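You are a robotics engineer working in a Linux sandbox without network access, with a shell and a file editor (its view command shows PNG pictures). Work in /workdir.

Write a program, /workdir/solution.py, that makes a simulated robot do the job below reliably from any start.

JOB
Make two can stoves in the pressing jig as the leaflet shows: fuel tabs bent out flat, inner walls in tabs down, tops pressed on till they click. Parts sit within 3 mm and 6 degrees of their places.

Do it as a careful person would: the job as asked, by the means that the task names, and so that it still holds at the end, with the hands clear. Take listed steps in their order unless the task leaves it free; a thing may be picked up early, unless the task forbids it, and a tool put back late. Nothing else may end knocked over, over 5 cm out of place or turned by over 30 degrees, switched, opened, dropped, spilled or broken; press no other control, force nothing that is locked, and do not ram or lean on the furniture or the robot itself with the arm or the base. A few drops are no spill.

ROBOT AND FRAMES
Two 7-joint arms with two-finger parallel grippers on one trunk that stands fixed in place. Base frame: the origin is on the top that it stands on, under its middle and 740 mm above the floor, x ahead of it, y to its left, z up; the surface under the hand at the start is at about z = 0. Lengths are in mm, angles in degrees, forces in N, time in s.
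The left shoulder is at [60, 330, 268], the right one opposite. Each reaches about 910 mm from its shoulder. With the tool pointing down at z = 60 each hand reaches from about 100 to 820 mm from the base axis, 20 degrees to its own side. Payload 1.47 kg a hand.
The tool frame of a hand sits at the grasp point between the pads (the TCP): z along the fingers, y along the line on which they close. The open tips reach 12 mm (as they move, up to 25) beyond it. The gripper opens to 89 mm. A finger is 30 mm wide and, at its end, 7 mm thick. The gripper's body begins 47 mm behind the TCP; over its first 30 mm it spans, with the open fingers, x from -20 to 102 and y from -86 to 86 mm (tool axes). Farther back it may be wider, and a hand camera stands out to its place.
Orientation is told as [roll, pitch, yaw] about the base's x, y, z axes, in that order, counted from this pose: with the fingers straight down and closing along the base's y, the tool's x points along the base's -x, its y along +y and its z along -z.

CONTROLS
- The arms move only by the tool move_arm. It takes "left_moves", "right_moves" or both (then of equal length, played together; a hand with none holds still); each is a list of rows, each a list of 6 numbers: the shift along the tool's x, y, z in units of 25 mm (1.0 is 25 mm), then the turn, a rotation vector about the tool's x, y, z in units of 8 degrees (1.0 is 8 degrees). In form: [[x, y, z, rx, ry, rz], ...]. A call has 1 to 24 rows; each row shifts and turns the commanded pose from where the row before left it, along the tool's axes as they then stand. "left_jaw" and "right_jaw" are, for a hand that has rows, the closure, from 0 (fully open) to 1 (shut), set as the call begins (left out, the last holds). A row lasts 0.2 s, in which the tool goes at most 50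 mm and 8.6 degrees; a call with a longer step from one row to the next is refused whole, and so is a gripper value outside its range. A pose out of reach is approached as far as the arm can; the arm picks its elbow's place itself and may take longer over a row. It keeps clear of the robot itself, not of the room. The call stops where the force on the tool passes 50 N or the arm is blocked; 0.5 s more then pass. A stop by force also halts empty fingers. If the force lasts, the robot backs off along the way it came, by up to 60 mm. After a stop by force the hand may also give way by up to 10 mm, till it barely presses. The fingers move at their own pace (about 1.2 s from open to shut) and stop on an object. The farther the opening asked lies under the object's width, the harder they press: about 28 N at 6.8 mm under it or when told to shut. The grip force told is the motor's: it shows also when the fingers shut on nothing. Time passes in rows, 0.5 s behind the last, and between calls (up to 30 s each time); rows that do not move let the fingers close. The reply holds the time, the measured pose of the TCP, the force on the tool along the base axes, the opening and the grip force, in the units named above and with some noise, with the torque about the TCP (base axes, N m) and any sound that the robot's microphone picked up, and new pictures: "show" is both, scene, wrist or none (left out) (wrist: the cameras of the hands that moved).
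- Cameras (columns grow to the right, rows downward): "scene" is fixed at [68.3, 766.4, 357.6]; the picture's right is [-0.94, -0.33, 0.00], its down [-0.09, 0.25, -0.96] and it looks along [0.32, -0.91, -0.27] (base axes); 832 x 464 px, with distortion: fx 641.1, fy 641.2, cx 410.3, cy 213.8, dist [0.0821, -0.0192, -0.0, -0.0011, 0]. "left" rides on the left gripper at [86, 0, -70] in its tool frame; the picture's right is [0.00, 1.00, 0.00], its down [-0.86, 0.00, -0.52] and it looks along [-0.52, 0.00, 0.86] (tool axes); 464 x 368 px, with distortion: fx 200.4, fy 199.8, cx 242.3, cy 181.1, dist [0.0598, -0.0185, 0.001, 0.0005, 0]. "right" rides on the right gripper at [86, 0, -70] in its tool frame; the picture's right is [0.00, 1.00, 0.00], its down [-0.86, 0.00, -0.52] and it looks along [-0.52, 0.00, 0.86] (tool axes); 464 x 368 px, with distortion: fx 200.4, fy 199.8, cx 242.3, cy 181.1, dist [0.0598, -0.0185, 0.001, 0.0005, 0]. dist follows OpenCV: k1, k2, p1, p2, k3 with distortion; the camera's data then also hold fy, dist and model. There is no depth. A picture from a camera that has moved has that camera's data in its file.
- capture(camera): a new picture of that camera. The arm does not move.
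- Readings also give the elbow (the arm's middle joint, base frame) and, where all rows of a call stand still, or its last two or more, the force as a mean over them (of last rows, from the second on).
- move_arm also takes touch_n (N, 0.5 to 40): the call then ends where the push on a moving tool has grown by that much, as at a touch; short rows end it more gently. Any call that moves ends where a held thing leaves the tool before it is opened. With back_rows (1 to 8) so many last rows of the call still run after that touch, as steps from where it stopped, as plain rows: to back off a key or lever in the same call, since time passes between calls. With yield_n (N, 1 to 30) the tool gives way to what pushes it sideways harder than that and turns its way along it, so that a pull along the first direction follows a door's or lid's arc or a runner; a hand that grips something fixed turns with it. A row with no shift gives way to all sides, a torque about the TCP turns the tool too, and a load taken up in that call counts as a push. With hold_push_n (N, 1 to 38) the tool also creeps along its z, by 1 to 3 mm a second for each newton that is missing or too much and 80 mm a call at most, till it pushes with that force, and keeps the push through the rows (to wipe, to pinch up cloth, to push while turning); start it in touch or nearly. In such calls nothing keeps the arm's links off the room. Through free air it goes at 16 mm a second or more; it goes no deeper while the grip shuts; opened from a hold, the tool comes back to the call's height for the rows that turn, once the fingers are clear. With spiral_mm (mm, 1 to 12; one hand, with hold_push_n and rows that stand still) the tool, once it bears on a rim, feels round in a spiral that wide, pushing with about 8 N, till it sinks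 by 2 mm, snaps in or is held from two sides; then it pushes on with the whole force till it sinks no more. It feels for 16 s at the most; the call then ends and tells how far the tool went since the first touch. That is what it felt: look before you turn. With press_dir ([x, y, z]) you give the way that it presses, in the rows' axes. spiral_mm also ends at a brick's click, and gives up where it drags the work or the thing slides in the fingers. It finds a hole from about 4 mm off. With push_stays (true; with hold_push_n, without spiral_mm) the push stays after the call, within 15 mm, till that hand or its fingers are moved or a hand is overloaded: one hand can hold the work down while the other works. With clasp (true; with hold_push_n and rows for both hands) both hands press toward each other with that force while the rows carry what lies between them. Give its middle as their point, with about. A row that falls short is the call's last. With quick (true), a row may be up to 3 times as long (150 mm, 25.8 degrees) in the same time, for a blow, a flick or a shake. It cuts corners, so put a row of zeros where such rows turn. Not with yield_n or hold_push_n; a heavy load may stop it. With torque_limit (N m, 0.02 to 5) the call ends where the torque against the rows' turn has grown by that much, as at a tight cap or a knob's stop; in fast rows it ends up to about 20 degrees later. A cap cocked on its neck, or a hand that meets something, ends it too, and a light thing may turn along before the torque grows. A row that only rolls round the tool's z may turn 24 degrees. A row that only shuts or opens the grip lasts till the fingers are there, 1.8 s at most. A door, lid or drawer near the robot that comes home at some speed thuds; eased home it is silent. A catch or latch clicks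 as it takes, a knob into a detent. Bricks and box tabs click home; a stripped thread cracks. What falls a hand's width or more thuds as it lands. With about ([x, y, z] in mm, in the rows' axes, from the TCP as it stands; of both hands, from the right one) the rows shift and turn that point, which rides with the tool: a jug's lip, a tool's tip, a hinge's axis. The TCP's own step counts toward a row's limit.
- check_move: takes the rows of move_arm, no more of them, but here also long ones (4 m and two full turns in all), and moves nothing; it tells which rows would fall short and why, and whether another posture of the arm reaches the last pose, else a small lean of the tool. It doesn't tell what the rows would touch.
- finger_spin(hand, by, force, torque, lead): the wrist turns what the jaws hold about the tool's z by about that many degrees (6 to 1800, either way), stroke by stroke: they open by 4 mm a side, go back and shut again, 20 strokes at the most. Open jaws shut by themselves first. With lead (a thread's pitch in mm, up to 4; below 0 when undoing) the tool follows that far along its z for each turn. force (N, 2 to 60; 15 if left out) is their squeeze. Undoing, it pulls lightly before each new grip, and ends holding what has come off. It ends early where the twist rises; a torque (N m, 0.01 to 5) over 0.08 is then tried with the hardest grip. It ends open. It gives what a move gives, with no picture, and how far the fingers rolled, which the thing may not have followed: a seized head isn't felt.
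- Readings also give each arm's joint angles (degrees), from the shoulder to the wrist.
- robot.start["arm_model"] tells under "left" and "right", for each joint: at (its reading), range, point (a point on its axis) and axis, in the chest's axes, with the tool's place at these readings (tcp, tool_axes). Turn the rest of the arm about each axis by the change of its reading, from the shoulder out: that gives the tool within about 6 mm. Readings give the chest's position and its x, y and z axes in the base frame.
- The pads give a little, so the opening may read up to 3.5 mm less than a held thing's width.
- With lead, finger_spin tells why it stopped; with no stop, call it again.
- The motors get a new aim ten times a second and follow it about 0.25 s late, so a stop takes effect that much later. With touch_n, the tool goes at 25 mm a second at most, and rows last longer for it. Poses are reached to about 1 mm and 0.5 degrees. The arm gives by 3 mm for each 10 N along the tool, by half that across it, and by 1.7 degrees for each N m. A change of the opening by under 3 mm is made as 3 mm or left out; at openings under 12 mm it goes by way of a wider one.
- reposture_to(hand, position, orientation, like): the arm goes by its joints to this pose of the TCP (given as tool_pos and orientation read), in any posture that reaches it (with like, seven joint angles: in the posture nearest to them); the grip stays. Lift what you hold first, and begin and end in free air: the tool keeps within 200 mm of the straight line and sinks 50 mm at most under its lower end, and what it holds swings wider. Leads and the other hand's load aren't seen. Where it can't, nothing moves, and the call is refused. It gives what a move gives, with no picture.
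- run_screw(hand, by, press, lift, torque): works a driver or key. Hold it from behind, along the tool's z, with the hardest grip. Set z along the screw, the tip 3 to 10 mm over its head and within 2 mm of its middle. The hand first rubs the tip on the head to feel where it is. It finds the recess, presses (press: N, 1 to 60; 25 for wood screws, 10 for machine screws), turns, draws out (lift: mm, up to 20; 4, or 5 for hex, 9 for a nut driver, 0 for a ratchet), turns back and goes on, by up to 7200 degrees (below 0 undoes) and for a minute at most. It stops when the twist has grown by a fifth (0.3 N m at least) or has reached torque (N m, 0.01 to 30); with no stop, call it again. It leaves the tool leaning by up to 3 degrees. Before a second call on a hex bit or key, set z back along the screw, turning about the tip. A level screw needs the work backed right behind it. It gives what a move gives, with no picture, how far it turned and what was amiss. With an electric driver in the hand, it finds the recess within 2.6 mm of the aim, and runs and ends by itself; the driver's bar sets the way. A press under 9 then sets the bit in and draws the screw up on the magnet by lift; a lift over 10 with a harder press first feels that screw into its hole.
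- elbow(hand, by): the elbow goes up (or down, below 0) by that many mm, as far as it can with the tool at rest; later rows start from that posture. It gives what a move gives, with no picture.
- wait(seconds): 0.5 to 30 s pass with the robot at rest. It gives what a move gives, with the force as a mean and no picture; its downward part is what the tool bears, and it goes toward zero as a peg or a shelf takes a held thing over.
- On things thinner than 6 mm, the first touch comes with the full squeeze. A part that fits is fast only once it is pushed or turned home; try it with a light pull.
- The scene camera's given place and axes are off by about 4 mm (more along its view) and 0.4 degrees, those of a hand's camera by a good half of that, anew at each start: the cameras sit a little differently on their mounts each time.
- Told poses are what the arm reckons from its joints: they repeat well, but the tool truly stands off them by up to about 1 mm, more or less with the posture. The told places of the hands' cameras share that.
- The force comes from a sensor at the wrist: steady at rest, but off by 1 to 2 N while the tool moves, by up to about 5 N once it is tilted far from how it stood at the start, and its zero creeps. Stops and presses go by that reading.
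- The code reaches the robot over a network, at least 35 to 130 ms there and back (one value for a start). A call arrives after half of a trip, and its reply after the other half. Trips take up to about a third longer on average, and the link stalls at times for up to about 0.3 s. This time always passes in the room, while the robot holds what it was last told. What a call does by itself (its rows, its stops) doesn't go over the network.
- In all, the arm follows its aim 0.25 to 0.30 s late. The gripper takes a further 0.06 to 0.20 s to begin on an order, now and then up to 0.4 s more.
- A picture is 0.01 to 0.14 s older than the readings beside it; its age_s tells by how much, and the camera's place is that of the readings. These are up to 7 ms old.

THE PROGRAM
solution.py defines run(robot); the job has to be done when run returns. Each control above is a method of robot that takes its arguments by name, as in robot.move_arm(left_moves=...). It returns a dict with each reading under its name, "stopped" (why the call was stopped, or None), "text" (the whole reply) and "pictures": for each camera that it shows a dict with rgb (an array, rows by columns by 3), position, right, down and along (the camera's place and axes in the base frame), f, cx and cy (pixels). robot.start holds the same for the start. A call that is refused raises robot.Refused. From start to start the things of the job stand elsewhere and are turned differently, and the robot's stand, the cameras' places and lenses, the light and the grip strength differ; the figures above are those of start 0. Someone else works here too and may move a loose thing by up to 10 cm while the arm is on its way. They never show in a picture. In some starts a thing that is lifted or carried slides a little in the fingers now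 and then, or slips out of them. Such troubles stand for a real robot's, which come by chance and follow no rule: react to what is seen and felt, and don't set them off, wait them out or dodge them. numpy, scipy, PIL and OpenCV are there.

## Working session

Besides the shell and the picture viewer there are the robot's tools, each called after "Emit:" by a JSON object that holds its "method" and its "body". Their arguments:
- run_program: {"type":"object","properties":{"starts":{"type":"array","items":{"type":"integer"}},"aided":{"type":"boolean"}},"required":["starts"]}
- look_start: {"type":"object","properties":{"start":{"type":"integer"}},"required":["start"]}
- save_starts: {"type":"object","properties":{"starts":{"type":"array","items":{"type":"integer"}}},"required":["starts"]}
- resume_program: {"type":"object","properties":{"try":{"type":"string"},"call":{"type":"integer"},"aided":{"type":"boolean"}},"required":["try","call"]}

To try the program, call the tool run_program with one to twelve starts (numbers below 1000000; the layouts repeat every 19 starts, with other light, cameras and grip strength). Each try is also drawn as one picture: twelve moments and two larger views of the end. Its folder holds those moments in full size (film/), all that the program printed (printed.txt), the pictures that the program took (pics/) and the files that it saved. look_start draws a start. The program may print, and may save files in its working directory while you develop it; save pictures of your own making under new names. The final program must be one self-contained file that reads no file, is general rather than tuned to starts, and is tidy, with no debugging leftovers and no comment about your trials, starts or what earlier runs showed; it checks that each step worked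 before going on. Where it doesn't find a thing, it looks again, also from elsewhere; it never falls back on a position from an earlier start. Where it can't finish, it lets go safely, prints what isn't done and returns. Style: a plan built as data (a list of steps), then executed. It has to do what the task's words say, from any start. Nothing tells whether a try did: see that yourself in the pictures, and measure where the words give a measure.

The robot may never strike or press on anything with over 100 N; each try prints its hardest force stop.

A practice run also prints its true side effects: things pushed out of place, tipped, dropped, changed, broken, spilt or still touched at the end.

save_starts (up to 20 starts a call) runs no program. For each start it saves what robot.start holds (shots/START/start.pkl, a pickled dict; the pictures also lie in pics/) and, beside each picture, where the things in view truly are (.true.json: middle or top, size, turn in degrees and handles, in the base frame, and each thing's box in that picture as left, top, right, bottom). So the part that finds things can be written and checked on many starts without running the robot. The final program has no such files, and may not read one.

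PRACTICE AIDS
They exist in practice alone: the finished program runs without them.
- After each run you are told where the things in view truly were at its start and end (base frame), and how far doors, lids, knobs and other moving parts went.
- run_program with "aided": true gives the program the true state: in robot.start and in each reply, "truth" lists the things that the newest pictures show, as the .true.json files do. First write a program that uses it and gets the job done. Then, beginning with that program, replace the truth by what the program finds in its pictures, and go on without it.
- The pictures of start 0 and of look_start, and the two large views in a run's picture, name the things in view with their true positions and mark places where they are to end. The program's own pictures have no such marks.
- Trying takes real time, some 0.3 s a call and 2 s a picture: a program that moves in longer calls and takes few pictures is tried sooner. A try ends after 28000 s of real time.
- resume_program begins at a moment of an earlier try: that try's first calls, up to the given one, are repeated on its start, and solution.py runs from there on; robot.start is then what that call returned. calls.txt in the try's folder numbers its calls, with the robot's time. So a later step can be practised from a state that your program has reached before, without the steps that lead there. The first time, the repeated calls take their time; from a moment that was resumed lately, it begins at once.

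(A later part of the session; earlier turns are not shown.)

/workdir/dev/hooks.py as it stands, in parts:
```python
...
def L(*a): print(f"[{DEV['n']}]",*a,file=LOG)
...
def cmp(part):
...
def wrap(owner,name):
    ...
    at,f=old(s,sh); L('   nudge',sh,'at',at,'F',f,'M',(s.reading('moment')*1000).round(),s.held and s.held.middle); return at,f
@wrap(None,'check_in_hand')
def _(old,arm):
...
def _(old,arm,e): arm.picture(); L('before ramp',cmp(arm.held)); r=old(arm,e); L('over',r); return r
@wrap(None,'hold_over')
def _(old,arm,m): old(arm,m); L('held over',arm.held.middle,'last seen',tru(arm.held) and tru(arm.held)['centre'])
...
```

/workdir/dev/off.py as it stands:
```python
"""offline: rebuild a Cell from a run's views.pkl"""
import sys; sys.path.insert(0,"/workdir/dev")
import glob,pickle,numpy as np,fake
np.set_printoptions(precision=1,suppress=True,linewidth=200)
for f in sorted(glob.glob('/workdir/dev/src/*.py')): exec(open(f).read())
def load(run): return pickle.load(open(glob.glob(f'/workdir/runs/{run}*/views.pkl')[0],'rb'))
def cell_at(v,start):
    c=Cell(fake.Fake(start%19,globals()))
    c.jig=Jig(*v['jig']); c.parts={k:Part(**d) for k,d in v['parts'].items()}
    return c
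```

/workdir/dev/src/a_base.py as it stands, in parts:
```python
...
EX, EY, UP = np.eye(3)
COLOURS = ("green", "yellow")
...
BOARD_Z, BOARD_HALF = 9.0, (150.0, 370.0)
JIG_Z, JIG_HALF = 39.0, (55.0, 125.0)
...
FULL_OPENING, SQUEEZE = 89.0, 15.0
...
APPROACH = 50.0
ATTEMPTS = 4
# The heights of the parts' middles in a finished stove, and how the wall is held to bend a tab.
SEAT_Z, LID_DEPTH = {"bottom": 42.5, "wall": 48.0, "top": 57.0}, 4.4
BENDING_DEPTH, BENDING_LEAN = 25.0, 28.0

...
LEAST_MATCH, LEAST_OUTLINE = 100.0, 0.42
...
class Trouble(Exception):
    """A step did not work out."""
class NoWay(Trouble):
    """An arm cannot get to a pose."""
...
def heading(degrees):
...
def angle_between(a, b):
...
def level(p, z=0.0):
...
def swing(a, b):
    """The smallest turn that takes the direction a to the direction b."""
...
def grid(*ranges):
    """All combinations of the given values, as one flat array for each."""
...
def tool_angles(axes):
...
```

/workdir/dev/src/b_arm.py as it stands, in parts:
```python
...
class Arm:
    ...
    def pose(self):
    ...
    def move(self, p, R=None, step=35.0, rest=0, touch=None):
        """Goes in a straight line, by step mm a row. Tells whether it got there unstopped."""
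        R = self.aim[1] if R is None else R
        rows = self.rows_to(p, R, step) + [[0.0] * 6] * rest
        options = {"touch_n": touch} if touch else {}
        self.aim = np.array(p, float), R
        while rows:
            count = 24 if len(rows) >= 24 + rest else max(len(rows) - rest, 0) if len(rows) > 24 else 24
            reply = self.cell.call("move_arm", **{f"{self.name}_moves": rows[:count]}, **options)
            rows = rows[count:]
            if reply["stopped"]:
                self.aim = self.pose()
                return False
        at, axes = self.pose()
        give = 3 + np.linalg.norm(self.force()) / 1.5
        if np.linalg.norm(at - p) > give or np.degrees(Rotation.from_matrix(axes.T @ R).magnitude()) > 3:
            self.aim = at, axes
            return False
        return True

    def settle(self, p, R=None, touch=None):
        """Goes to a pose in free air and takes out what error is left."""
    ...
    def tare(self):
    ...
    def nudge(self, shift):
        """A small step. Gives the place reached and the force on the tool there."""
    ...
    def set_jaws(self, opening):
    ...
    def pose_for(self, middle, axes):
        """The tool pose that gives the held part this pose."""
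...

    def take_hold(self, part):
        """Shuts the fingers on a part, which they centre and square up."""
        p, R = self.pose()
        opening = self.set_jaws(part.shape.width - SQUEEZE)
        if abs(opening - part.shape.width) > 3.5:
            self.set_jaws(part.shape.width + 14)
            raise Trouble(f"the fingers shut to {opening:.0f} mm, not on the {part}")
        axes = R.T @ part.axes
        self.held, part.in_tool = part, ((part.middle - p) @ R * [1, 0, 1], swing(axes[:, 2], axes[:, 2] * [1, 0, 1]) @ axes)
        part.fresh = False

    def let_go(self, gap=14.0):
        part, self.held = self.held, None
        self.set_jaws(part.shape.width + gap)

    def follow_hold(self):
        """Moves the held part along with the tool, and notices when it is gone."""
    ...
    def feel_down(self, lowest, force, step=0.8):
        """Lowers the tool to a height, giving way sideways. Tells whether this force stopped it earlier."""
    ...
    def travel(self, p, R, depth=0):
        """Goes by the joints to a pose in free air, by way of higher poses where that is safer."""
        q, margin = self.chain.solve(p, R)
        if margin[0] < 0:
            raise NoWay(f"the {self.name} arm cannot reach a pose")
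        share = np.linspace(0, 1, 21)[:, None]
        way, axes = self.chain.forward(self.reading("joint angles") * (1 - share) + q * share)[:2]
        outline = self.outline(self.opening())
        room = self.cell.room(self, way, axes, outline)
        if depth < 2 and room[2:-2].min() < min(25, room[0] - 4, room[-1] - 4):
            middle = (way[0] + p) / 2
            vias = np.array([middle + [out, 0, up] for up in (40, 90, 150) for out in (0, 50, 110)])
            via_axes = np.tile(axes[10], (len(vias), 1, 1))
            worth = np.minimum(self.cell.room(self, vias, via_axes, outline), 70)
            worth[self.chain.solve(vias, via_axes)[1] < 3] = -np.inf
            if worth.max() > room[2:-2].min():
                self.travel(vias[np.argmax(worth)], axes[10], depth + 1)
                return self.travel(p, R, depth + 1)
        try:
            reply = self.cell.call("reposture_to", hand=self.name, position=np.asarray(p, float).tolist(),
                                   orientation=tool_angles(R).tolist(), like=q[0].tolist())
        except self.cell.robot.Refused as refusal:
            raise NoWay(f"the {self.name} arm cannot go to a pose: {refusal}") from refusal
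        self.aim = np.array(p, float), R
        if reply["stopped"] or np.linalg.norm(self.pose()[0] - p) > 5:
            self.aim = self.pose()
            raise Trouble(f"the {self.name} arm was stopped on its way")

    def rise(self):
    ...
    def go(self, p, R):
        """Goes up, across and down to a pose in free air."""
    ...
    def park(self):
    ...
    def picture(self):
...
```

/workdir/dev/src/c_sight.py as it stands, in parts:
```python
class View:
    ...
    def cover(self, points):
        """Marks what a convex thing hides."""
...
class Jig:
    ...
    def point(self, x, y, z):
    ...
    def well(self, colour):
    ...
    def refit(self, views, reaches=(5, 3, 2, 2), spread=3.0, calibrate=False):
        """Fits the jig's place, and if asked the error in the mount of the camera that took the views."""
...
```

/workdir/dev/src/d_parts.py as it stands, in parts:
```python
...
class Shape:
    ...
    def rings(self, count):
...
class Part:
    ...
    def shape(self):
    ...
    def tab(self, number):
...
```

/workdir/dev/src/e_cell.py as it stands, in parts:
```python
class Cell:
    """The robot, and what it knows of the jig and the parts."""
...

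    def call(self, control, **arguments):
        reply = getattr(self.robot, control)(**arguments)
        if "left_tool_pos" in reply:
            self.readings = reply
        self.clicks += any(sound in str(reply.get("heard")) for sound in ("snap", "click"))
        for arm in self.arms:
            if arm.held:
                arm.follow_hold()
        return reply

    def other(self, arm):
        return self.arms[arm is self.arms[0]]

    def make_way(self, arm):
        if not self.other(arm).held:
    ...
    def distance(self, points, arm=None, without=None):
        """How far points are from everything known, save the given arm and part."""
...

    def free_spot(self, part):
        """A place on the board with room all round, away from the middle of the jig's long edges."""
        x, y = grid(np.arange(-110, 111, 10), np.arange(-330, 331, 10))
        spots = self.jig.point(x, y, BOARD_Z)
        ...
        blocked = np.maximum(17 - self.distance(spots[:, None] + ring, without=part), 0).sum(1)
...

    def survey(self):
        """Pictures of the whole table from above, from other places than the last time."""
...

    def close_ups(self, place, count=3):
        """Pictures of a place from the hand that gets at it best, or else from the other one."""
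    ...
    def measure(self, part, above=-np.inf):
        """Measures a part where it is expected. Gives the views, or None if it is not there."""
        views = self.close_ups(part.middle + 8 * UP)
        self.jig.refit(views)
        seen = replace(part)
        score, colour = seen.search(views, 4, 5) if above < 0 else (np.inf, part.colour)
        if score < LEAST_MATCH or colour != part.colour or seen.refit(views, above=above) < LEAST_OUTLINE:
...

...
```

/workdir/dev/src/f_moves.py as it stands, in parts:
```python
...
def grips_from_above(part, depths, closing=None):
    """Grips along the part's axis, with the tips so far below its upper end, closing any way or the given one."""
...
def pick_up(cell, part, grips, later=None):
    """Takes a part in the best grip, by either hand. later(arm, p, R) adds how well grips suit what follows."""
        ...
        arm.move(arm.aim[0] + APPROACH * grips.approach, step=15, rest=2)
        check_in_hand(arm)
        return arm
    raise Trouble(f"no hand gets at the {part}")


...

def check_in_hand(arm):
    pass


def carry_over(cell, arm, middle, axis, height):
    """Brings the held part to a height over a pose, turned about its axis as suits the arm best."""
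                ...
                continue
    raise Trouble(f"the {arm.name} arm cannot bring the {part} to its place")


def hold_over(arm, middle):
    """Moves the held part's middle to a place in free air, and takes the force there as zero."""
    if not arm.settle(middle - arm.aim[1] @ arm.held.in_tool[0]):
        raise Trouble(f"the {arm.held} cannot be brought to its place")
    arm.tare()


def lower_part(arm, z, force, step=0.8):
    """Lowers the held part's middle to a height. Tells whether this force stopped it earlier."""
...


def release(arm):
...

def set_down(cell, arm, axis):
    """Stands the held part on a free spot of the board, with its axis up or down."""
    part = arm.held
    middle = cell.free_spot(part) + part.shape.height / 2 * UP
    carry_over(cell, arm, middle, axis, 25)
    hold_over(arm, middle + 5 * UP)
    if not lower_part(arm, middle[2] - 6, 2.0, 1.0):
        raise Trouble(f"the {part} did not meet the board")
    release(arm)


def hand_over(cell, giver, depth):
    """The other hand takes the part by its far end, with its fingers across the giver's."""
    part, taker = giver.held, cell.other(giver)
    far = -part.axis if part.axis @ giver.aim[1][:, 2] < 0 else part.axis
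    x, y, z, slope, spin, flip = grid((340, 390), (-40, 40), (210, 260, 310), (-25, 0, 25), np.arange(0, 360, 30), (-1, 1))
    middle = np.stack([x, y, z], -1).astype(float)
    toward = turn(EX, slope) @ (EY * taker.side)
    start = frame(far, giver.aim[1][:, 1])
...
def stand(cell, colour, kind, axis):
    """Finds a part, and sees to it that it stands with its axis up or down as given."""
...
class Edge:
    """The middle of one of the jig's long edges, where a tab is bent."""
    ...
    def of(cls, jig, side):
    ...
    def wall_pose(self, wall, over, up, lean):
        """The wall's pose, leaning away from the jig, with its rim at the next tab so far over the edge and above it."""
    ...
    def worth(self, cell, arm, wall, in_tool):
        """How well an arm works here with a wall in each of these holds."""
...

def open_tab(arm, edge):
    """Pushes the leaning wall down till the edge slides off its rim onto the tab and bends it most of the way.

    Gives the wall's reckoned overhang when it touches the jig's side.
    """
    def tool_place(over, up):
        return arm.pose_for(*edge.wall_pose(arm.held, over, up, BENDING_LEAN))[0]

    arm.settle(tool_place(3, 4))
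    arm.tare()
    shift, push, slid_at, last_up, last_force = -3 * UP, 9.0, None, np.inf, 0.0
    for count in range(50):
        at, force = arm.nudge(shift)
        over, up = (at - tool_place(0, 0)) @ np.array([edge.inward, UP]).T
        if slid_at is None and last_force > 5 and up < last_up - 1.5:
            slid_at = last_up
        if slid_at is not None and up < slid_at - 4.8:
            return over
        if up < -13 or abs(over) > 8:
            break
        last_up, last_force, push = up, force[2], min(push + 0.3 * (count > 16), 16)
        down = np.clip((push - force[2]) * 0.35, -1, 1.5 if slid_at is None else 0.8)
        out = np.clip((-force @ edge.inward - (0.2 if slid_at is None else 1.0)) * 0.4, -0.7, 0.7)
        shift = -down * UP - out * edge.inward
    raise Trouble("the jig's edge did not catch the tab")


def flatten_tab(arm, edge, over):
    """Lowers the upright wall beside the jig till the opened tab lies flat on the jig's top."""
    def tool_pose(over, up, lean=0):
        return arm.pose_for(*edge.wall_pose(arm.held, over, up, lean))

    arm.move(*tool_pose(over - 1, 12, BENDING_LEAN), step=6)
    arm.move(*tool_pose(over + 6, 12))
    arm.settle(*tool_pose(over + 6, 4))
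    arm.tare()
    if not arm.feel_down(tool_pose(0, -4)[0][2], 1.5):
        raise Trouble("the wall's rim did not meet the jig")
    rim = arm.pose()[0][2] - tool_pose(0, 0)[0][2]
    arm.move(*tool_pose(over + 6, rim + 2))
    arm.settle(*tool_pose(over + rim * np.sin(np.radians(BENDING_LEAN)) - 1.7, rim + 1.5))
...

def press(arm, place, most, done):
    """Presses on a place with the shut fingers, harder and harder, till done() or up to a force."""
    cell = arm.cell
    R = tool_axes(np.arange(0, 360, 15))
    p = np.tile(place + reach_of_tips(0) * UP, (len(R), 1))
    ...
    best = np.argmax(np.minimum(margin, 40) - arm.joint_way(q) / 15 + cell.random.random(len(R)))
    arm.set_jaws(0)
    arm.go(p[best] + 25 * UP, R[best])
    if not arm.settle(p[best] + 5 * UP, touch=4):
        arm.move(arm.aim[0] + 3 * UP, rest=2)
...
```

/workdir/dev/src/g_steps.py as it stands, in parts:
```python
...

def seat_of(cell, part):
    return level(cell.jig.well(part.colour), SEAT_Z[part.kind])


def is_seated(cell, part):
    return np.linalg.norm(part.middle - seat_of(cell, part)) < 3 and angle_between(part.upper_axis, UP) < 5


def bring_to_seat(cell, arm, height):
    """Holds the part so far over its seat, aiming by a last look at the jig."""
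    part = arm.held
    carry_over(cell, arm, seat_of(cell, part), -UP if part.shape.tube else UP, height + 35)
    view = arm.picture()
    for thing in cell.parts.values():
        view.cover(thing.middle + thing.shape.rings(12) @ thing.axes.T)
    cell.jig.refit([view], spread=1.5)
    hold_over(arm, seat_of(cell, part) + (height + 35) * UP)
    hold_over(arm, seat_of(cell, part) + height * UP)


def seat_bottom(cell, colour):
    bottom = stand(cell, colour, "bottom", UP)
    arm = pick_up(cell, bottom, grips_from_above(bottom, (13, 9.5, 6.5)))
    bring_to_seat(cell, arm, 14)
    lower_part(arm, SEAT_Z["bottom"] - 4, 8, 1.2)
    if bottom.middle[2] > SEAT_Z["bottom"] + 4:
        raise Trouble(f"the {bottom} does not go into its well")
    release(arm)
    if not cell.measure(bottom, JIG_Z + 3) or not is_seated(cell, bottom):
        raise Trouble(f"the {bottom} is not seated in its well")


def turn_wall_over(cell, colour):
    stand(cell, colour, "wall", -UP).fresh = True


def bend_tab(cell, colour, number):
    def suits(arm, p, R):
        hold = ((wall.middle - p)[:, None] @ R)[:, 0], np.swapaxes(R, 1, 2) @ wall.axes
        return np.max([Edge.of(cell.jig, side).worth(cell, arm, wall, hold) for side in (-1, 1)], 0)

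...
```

```bash
cd /workdir/dev
python3 - <<'E'
import re
def sub(f,a,b,n=1):
    s=open(f).read(); assert s.count(a)>=1,(f,a); open(f,'w').write(s.replace(a,b,n))
def cut(f,start,end,new):
    s=open(f).read(); i=s.index(start); j=s.index(end,i+1) if end else len(s); open(f,'w').write(s[:i]+new+s[j:])
# ---- cell
cut('src/e_cell.py','    def call(','    def other(','''    def call(self, control, **arguments):
        try:
            reply = getattr(self.robot, control)(**arguments)
        except self.robot.Refused as refusal:
            raise NoWay(f"the robot refused a move: {refusal}") from refusal
        if "left_tool_pos" in reply:
            self.readings = reply
        self.clicks += any(sound in str(reply.get("heard")) for sound in ("snap", "click"))
        for arm in self.arms:
            if arm.held:
                arm.follow_hold()
        return reply

''')
cut('src/e_cell.py','    def free_spot(','    def survey(','''    def free_spots(self, arm):
        """Places on the board with room all round, in this arm's easy reach and clear of the jig. The best first."""
        x, y = grid(np.arange(-110, 111, 10), np.arange(-330, 331, 10))
        spots = self.jig.point(x, y, BOARD_Z)
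        ring = np.vstack([radius * heading(np.arange(0, 360, 30)) for radius in (0, 25, 50, 62)]) + 18 * UP
        blocked = np.maximum(17 - self.distance(spots[:, None] + ring), 0).sum(1)
        reach = np.linalg.norm((spots - arm.chain.points[0])[:, :2], axis=1)
        cost = blocked + np.maximum(np.abs(reach - 400) - 90, 0) / 4 + np.abs(spots[:, 1]) / 25 + 100 * (np.abs(y) < 150)
        for _ in range(6):
            best = spots[np.argmin(cost)]
            cost[np.linalg.norm(spots - best, axis=1) < 45] = np.inf
            yield best

''')
# ---- arm
cut('src/b_arm.py','        try:\n            reply = self.cell.call("reposture_to"','        self.aim = np.array(p, float), R\n        if reply["stopped"] or','''        reply = self.cell.call("reposture_to", hand=self.name, position=np.asarray(p, float).tolist(),
                               orientation=tool_angles(R).tolist(), like=q[0].tolist())
''')
cut('src/b_arm.py','    def take_hold(','    def let_go(','''    def take_hold(self, part):
        opening = self.set_jaws(part.shape.width - SQUEEZE)
        if abs(opening - part.shape.width) > 3.5:
            self.set_jaws(part.shape.width + 14)
            raise Trouble(f"the fingers shut to {opening:.0f} mm, not on the {part}")
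        self.held, part.fresh = part, False
        self.note_hold(part.middle, part.axes)

    def note_hold(self, middle, axes):
        """Notes how the part sits in the fingers, which centre it and square it up."""
        p, R = self.pose()
        axes = R.T @ axes
        self.held.in_tool = (middle - p) @ R * [1, 0, 1], swing(axes[:, 2], axes[:, 2] * [1, 0, 1]) @ axes
        self.follow_hold()

''')
# ---- moves
sub('src/f_moves.py',"        check_in_hand(arm)\n","")
cut('src/f_moves.py','def check_in_hand(','def carry_over(','''def check_hold(arm):
    """Looks whether the part has slid in the fingers, and allows for that. Gives the view."""
    view, part, seen = arm.picture(), arm.held, replace(arm.held)
    found = seen.refit([view], (7, 5, 3, 2, 2), (3, 3, 3, 5, 5))
    if found > LEAST_OUTLINE and (np.linalg.norm(seen.middle - part.middle) > 1.8 or angle_between(seen.axis, part.axis) > 2.5):
        arm.note_hold(seen.middle, seen.axes)
    return view


def check_aim(cell, arm):
    """Corrects the hold and the jig's place by a last look, since the board is loose."""
    view = check_hold(arm)
    for part in cell.parts.values():
        view.cover(part.middle + part.shape.rings(12) @ part.axes.T)
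    if not cell.jig.refit([view], spread=1.5):
        raise Trouble("the jig is no longer where it was")


''')
sub('src/f_moves.py','''    raise Trouble(f"the {arm.name} arm cannot bring the {part} to its place")''','''    raise NoWay(f"the {arm.name} arm cannot bring the {part} to its place")''')
cut('src/f_moves.py','def set_down(','def hand_over(','''def set_down(cell, arm, axis):
    """Stands the held part on a free spot of the board, with its axis up or down."""
    part = arm.held
    for spot in cell.free_spots(arm):
        middle = spot + part.shape.height / 2 * UP
        try:
            carry_over(cell, arm, middle, axis, 25)
        except NoWay:
            continue
        check_hold(arm)
        hold_over(arm, middle + 5 * UP)
        if not lower_part(arm, middle[2] - 8, 2.0, 1.5):
            raise Trouble(f"the {part} did not meet the board")
        return release(arm)
    raise Trouble(f"there is no place to set the {part} down")


''')
cut('src/f_moves.py','def hold_over(','def lower_part(','''def hold_over(arm, middle):
    """Holds the part upright with its middle at a place in free air, and takes the force there as zero."""
    if not arm.settle(*arm.pose_for(middle, swing(arm.held.upper_axis, UP) @ arm.held.axes)):
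        raise Trouble(f"the {arm.held} cannot be brought to its place")
    arm.tare()


''')
cut('src/f_moves.py','def open_tab(','def press(','''def open_tab(arm, edge):
    """Pushes the leaning wall down till the edge slides off its rim onto the tab and bends it half way.

    Gives how far the rim then stands over the edge by reckoning, where in truth it has just cleared it.
    """
    def tool_pose(over, up):
        return arm.pose_for(*edge.wall_pose(arm.held, over, up, BENDING_LEAN))

    arm.move(*tool_pose(3.5, 14))
    arm.settle(*tool_pose(3.5, 5))
    arm.tare()
    if not arm.feel_down(tool_pose(0, -4)[0][2], 1.5, 1.2):
        raise Trouble("the wall's rim did not meet the jig's edge")
    at = first_touch = arm.pose()[0]
    for count in range(45):
        force, push = arm.force(), min(8.5 + 0.3 * max(count - 12, 0), 16)
        sunk, over = (at - first_touch) @ arm.held.axis, (at - tool_pose(0, 0)[0]) @ edge.inward
        if sunk > 4.0:
            return over
        if abs(over) > 7:
            break
        down = np.clip((push - force[2]) * 0.35, -1, 1.5 if sunk < 1.5 else 0.8)
        out = np.clip((-force @ edge.inward - (0.2 if sunk < 1.5 else 1.0)) * 0.4, -0.7, 0.7)
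        at, _ = arm.nudge(-down * UP - out * edge.inward)
    raise Trouble("the jig's edge did not catch the tab")


def flatten_tab(arm, edge, over):
    """Lowers the upright wall beside the jig till the opened tab lies flat on the jig's top."""
    def tool_pose(over, up, lean=0):
        return arm.pose_for(*edge.wall_pose(arm.held, over, up, lean))

    arm.move(*tool_pose(over - 1, 12, BENDING_LEAN), step=6)
    arm.move(*tool_pose(over + 6, 12))
    arm.settle(*tool_pose(over + 6, 3))
    arm.tare()
    if not arm.feel_down(tool_pose(0, -6)[0][2], 1.5, 1.0):
        raise Trouble("the wall's rim did not meet the jig")
    rim = arm.pose()[0][2] - tool_pose(0, 0)[0][2]
    arm.move(*tool_pose(over + 6, rim + 2))
    arm.settle(*tool_pose(over + rim * np.sin(np.radians(BENDING_LEAN)) - 1.7, rim + 1.5))
    shift, bending = -3 * UP, 4.0
    for _ in range(24):
        at, force = arm.nudge(shift)
        depth, shift = tool_pose(0, rim)[0][2] - at[2], -0.7 * UP
        if depth > 6.7 or force[2] > (7 if depth < 2 else 14 if depth < 5.3 else bending + 2.5):
            break
        if 3.5 < depth < 5.3:
            bending = max(bending, force[2])
    arm.move(arm.aim[0] + 30 * UP, step=8)
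    if depth < 5.3 or force[2] < 1.5:
        raise Trouble(f"the tab was not pressed flat ({depth:.1f} mm, {force[2]:.0f} N)")


''')
sub('src/f_moves.py',"    arm.set_jaws(0)\n    arm.go(p[best] + 25 * UP, R[best])\n","    arm.go(p[best] + APPROACH * UP, R[best])\n    arm.set_jaws(0)\n")
# ---- steps
cut('src/g_steps.py','def seat_of(',None,'''def seat_of(cell, part):
    return level(cell.jig.well(part.colour), SEAT_Z[part.kind])


def is_seated(cell, part, lean=5.0):
    return np.linalg.norm(part.middle - seat_of(cell, part)) < 3 and angle_between(part.upper_axis, UP) < lean


def bring_to_seat(cell, arm, above, inside, force):
    """Lowers the held part from one height over its seat to another. Where it catches on a rim, it tries beside."""
    part = arm.held
    carry_over(cell, arm, seat_of(cell, part), -UP if part.shape.tube else UP, above + 35)
    check_aim(cell, arm)
    hold_over(arm, seat_of(cell, part) + (above + 15) * UP)
    for offset in [np.zeros(3), *1.4 * heading(np.arange(0, 360, 60)), *2.7 * heading(np.arange(30, 360, 60))]:
        hold_over(arm, seat_of(cell, part) + offset + above * UP)
        if not lower_part(arm, SEAT_Z[part.kind] + inside, force, 1.2):
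            return
        arm.move(level(arm.aim[0], arm.pose()[0][2] + 4))
    raise Trouble(f"the {part} does not go into its place")


def seat_bottom(cell, colour):
    bottom = stand(cell, colour, "bottom", UP)
    if not is_seated(cell, bottom):
        arm = pick_up(cell, bottom, grips_from_above(bottom, (13, 9.5, 6.5)))
        bring_to_seat(cell, arm, 14, 5, 4.0)
        lower_part(arm, SEAT_Z["bottom"] - 5, 4.0, 1.0)
        release(arm)
        cell.measure(bottom, JIG_Z + 3)
    if not is_seated(cell, bottom, 2.0):
        press(cell, bottom.middle - (bottom.shape.height / 2 - DOME_HEIGHT) * UP, 15)
        cell.measure(bottom, JIG_Z + 3)
    if not bottom.fresh or not is_seated(cell, bottom):
        raise Trouble(f"the {bottom} is not seated in its well")


def turn_wall_over(cell, colour):
    stand(cell, colour, "wall", -UP).fresh = True


def bend_tab(cell, colour, number):
    def suits(arm, p, R):
        hold = ((wall.middle - p)[:, None] @ R)[:, 0], np.swapaxes(R, 1, 2) @ wall.axes
        return np.max([Edge.of(cell.jig, side).worth(cell, arm, wall, hold) for side in (-1, 1)], 0)

    wall = stand(cell, colour, "wall", -UP)
    if wall.flat_tabs > number:
        return
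    arm = pick_up(cell, wall, grips_from_above(wall, (BENDING_DEPTH,), wall.tab(number)), suits)
    hold = wall.in_tool[0][None], wall.in_tool[1][None]
    side = max((-1, 1), key=lambda side: Edge.of(cell.jig, side).worth(cell, arm, wall, hold)[0])
    arm.go(*arm.pose_for(*Edge.of(cell.jig, side).wall_pose(wall, 3, 45, BENDING_LEAN)))
    check_aim(cell, arm)
    edge = Edge.of(cell.jig, side)
    flatten_tab(arm, edge, open_tab(arm, edge))
    wall.flat_tabs = number + 1
    set_down(cell, arm, -UP)


def insert_wall(cell, colour):
    wall = stand(cell, colour, "wall", -UP)
    arm = pick_up(cell, wall, grips_from_above(wall, (9,)))
    bring_to_seat(cell, arm, 25, 15, 1.5)
    lower_part(arm, SEAT_Z["wall"] + 6, 1.5, 2.5)
    lower_part(arm, SEAT_Z["wall"] - 4, 2.0, 1.2)
    release(arm)
    if not cell.measure(wall, BOTTOM_RIM_Z + 2) or not is_seated(cell, wall):
        raise Trouble(f"the {wall} is not seated in its bottom")


def put_top_on(cell, colour):
    top = stand(cell, colour, "top", UP)
    arm = pick_up(cell, top, grips_from_above(top, (22,)))
    cell.clicks = 0
    bring_to_seat(cell, arm, 21, 12, 3.0)
    lower_part(arm, SEAT_Z["top"] + 5, 4.0, 1.2)
    release(arm)
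    top.middle = seat_of(cell, top)
    if not cell.measure(top, BOTTOM_RIM_Z + 4):
        raise Trouble(f"the {top} is not on its bottom")


def press_top(cell, colour):
    top = cell.parts[colour, "top"]
    push = press(cell, top.middle + (top.shape.height / 2 - LID_DEPTH) * UP, 42, lambda: cell.clicks)
    if not cell.clicks:
        raise Trouble(f"the {top} did not click under {push:.0f} N")
    if not cell.measure(top, BOTTOM_RIM_Z + 4) or not is_seated(cell, top):
        raise Trouble(f"the {top} does not sit straight")


def park_hands(cell):
    for arm in cell.arms:
        arm.park()


PLAN = [("find the jig and the parts", survey_table)]
PLAN += [(f"seat the {colour} bottom in its well", seat_bottom, colour) for colour in COLOURS]
for colour in COLOURS:
    PLAN += [(f"turn the {colour} wall tabs down", turn_wall_over, colour)]
    PLAN += [(f"bend tab {number + 1} of the {colour} wall flat", bend_tab, colour, number) for number in range(3)]
PLAN += [(f"put the {colour} wall into its bottom", insert_wall, colour) for colour in COLOURS]
for colour in COLOURS:
    PLAN += [(f"put the {colour} top on", put_top_on, colour), (f"press the {colour} top till it clicks", press_top, colour)]


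def free_hands(cell):
    """Lifts both hands clear, and stands on the board what they hold."""
    for arm in cell.arms:
        arm.aim = arm.pose()
        arm.rise()
    for arm in cell.arms:
        if arm.held:
            set_down(cell, arm, UP * np.sign(arm.held.axis @ -arm.aim[1][:, 2]))


def carry_out(cell, words, step, *arguments):
    """Tries a step a few times, after each trouble with freed hands. Tells whether it worked."""
    for attempt in range(ATTEMPTS):
        try:
            if attempt or any(arm.held for arm in cell.arms):
                free_hands(cell)
            step(cell, *arguments)
            return True
        except Trouble as trouble:
            print(f"Trouble at '{words}': {trouble}")
    return False


def run(robot):
    cell = Cell(robot)
    for index, entry in enumerate(PLAN):
        if not carry_out(cell, *entry):
            print("Not done:", "; ".join(words for words, *_ in PLAN[index:]))
            break
    carry_out(cell, "take the hands clear", park_hands)
''')
sub('src/f_moves.py','''def press(arm, place, most, done):
    """Presses on a place with the shut fingers, harder and harder, till done() or up to a force."""
    cell = arm.cell
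''','''def press(cell, place, most, done=lambda: False):
    """Presses on a place with the shut fingers, harder and harder, till done() or up to a force."""
    arm = max(cell.arms, key=lambda arm: arm.side * place[1])
''')
sub('src/a_base.py','''SEAT_Z, LID_DEPTH = {"bottom": 42.5, "wall": 48.0, "top": 57.0}, 4.4
''','''SEAT_Z = {"bottom": 42.5, "wall": 48.0, "top": 57.0}
BOTTOM_RIM_Z, DOME_HEIGHT, LID_DEPTH = 56.0, 9.3, 4.4
''')
sub('src/e_cell.py','''        views = self.close_ups(part.middle + 8 * UP)
        self.jig.refit(views)
        seen = replace(part)
''','''        views = self.close_ups(part.middle + 8 * UP)
        self.jig.refit(views)
        seen, part.fresh = replace(part), False
''')
# hooks
s=open('hooks.py').read()
i=s.index("@wrap(None,'check_in_hand')"); j=s.index("@wrap(None,'hold_over')")
s=s[:i]+'''@wrap(None,'check_hold')
def _(old,arm):
    a=arm.held.in_tool; v=old(arm); b=arm.held.in_tool
    if a is not b: L('SLID',b[0]-a[0],f'{angle_between(a[1][:,2],b[1][:,2]):.1f}deg',cmp(arm.held))
    return v
@wrap(None,'open_tab')
def _(old,arm,e): r=old(arm,e); L(f'over {r:.1f}'); return r
@wrap(None,'press')
def _(old,*a): r=old(*a); L(f'pressed {r:.1f}'); return r
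'''+s[j:]
open('hooks.py','w').write(s)
E
./build.sh hooks.py
```

```text
1540 ../solution.py
```

Emit:
{"method": "run_program", "body": {"starts": [1,4], "aided": true}}

```text
start 1: the program ran to its end; ended at 1676 s after 1249 calls; force stops 0; side effects: none; picture: runs/028_start1/film.png
truly, at the start (base frame, mm): green can bottom middle [441.0, -251.0, 23.0], turned -166.0 degrees; green inner wall middle [265.0, 85.0, 27.0], turned 90.0 degrees; yellow can bottom middle [439.0, -84.0, 23.0], turned -2.0 degrees; yellow inner wall middle [265.0, -295.0, 27.0], turned 90.0 degrees; green can top middle [345.0, 169.0, 27.0], turned 165.0 degrees; yellow can top middle [335.0, -405.0, 27.0], turned -90.0 degrees; three dot green fuel tab middle [257.0, 105.0, 42.0], turned to 25.0 degrees (shut 0.0, open 90.0); one dot green fuel tab middle [251.0, 68.0, 42.0], turned to 25.0 degrees (shut 0.0, open 90.0); one dot yellow fuel tab middle [252.0, -312.0, 42.0], turned to 25.0 degrees (shut 0.0, open 90.0); pressing jig middle [335.0, -105.0, 24.0], turned -90.0 degrees; stove leaflet middle [611.0, -79.0, 133.0], turned -91.0 degrees; stove making board middle [335.0, -105.0, 15.0], turned -90.0 degrees
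truly, at the end (base frame, mm): green can bottom middle [331.0, -41.0, 43.0], turned -153.0 degrees; green inner wall middle [331.0, -42.0, 48.0], turned 32.0 degrees; yellow can bottom middle [331.0, -171.0, 43.0], turned -31.0 degrees; yellow inner wall middle [332.0, -171.0, 48.0], turned 81.0 degrees; green can top middle [331.0, -41.0, 57.0], turned -157.0 degrees; yellow can top middle [331.0, -171.0, 57.0], turned -44.0 degrees; cooker leaflet middle [528.0, 805.0, 243.0], turned -90.0 degrees; green camp t-shirt middle [596.0, -535.0, 35.0], its own corners (two of the hem, then the upper outer ends) [[677.0, -539.0, 2.0], [601.0, -558.0, 1.0], [580.0, -436.0, 1.0], [657.0, -608.0, 3.0]], the middle of its top edge [504.0, -482.0, 2.0], 17% lying open
truly, parts that move: three dot green fuel tab turns from 0 (shut) to 90 (open) degrees: 25 at the start, 25 to 92.8 on the way, 92.5 at the end; one dot green fuel tab turns from 0 (shut) to 90 (open) degrees: 25 at the start, 25 to 100.9 on the way, 100.9 at the end; one dot yellow fuel tab turns from 0 (shut) to 90 (open) degrees: 25 at the start, 25 to 93.1 on the way, 93.1 at the end; three dot yellow fuel tab turns from 0 (shut) to 90 (open) degrees: 25 at the start, 25 to 94.6 on the way, 94.5 at the end; two dot green fuel tab turns from 0 (shut) to 90 (open) degrees: 25 at the start, 25 to 89.8 on the way, 89.8 at the end; two dot yellow fuel tab turns from 0 (shut) to 90 (open) degrees: 25 at the start, 25 to 73.6 on the way, 73.6 at the end

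start 4: the program ran to its end; ended at 427 s after 333 calls; force stops 0; side effects: none; picture: runs/028_start4/film.png
truly, at the start (base frame, mm): green can bottom middle [442.0, -112.0, 23.0], turned 80.0 degrees; green inner wall middle [209.0, 252.0, 27.0], turned 16.0 degrees; yellow can bottom middle [441.0, 137.0, 23.0], turned 67.0 degrees; yellow inner wall middle [194.0, -169.0, 27.0], turned -66.0 degrees; green can top middle [311.0, 379.0, 27.0], turned -54.0 degrees; yellow can top middle [335.0, -255.0, 27.0], turned -90.0 degrees; pressing jig middle [335.0, 45.0, 24.0], turned -90.0 degrees; checked dish towel middle [636.0, 502.0, 24.0], its own corners [[645.0, 370.0, 1.0], [587.0, 469.0, 1.0], [707.0, 618.0, 1.0], [689.0, 461.0, 14.0]], 19% lying open; stove leaflet middle [604.0, 52.0, 133.0], turned -89.0 degrees; stove making board middle [335.0, 45.0, 15.0], turned -90.0 degrees
truly, at the end (base frame, mm): green can bottom middle [335.0, 111.0, 44.0], turned 111.0 degrees; green inner wall middle [209.0, 252.0, 27.0], turned 16.0 degrees; yellow can bottom middle [335.0, -20.0, 43.0], turned 66.0 degrees; yellow inner wall middle [194.0, -169.0, 27.0], turned -66.0 degrees; green can top middle [311.0, 379.0, 27.0], turned -54.0 degrees; yellow can top middle [335.0, -255.0, 27.0], turned -90.0 degrees; three dot green fuel tab middle [226.0, 265.0, 42.0], turned to 25.0 degrees (shut 0.0, open 90.0); one dot green fuel tab middle [189.0, 260.0, 42.0], turned to 25.0 degrees (shut 0.0, open 90.0); two dot green fuel tab middle [212.0, 230.0, 42.0], turned to 25.0 degrees (shut 0.0, open 90.0); green camp t-shirt middle [596.0, -385.0, 35.0], its own corners (two of the hem, then the upper outer ends) [[677.0, -390.0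, 2.0], [601.0, -408.0, 1.0], [580.0, -286.0, 1.0], [657.0, -458.0, 3.0]], the middle of its top edge [504.0, -333.0, 2.0], 17% lying open; checked dish towel middle [636.0, 502.0, 24.0], its own corners [[645.0, 370.0, 1.0], [587.0, 469.0, 1.0], [707.0, 618.0, 1.0], [689.0, 461.0, 14.0]], 19% lying open
truly, parts that move: one dot green fuel tab turns from 0 (shut) to 90 (open) degrees: 25 at the start, 25 to 25 on the way, 25 at the end; two dot green fuel tab turns from 0 (shut) to 90 (open) degrees: 25 at the start, 25 to 25 on the way, 25 at the end; two dot yellow fuel tab turns from 0 (shut) to 90 (open) degrees: 25 at the start, 25 to 25 on the way, 25 at the end; one dot yellow fuel tab turns from 0 (shut) to 90 (open) degrees: 25 at the start, 25 to 25 on the way, 25 at the end; three dot green fuel tab turns from 0 (shut) to 90 (open) degrees: 25 at the start, 25 to 25 on the way, 25 at the end; three dot yellow fuel tab turns from 0 (shut) to 90 (open) degrees: 25 at the start, 25 to 25 on the way, 25 at the end
Trouble at 'turn the green wall tabs down': no hand gets at the green wall
Trouble at 'turn the green wall tabs down': no hand gets at the green wall
Trouble at 'turn the green wall tabs down': no hand gets at the green wall
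Trouble at 'turn the green wall tabs down': no hand gets at the green wall
Not done: turn the green wall tabs down; bend tab 1 of the green wall flat; bend tab 2 of the green wall flat; bend tab 3 of the green wall flat; turn the yellow wall tabs down; bend tab 1 of the yellow wall flat; bend tab 2 of the yellow wall flat; bend tab 3 of the yellow wall flat; put the green wall into its bottom; put the yellow wall into its bottom; put the green top on; press the green top till it clicks; put the yellow top on; press the yellow top till it clicks
```

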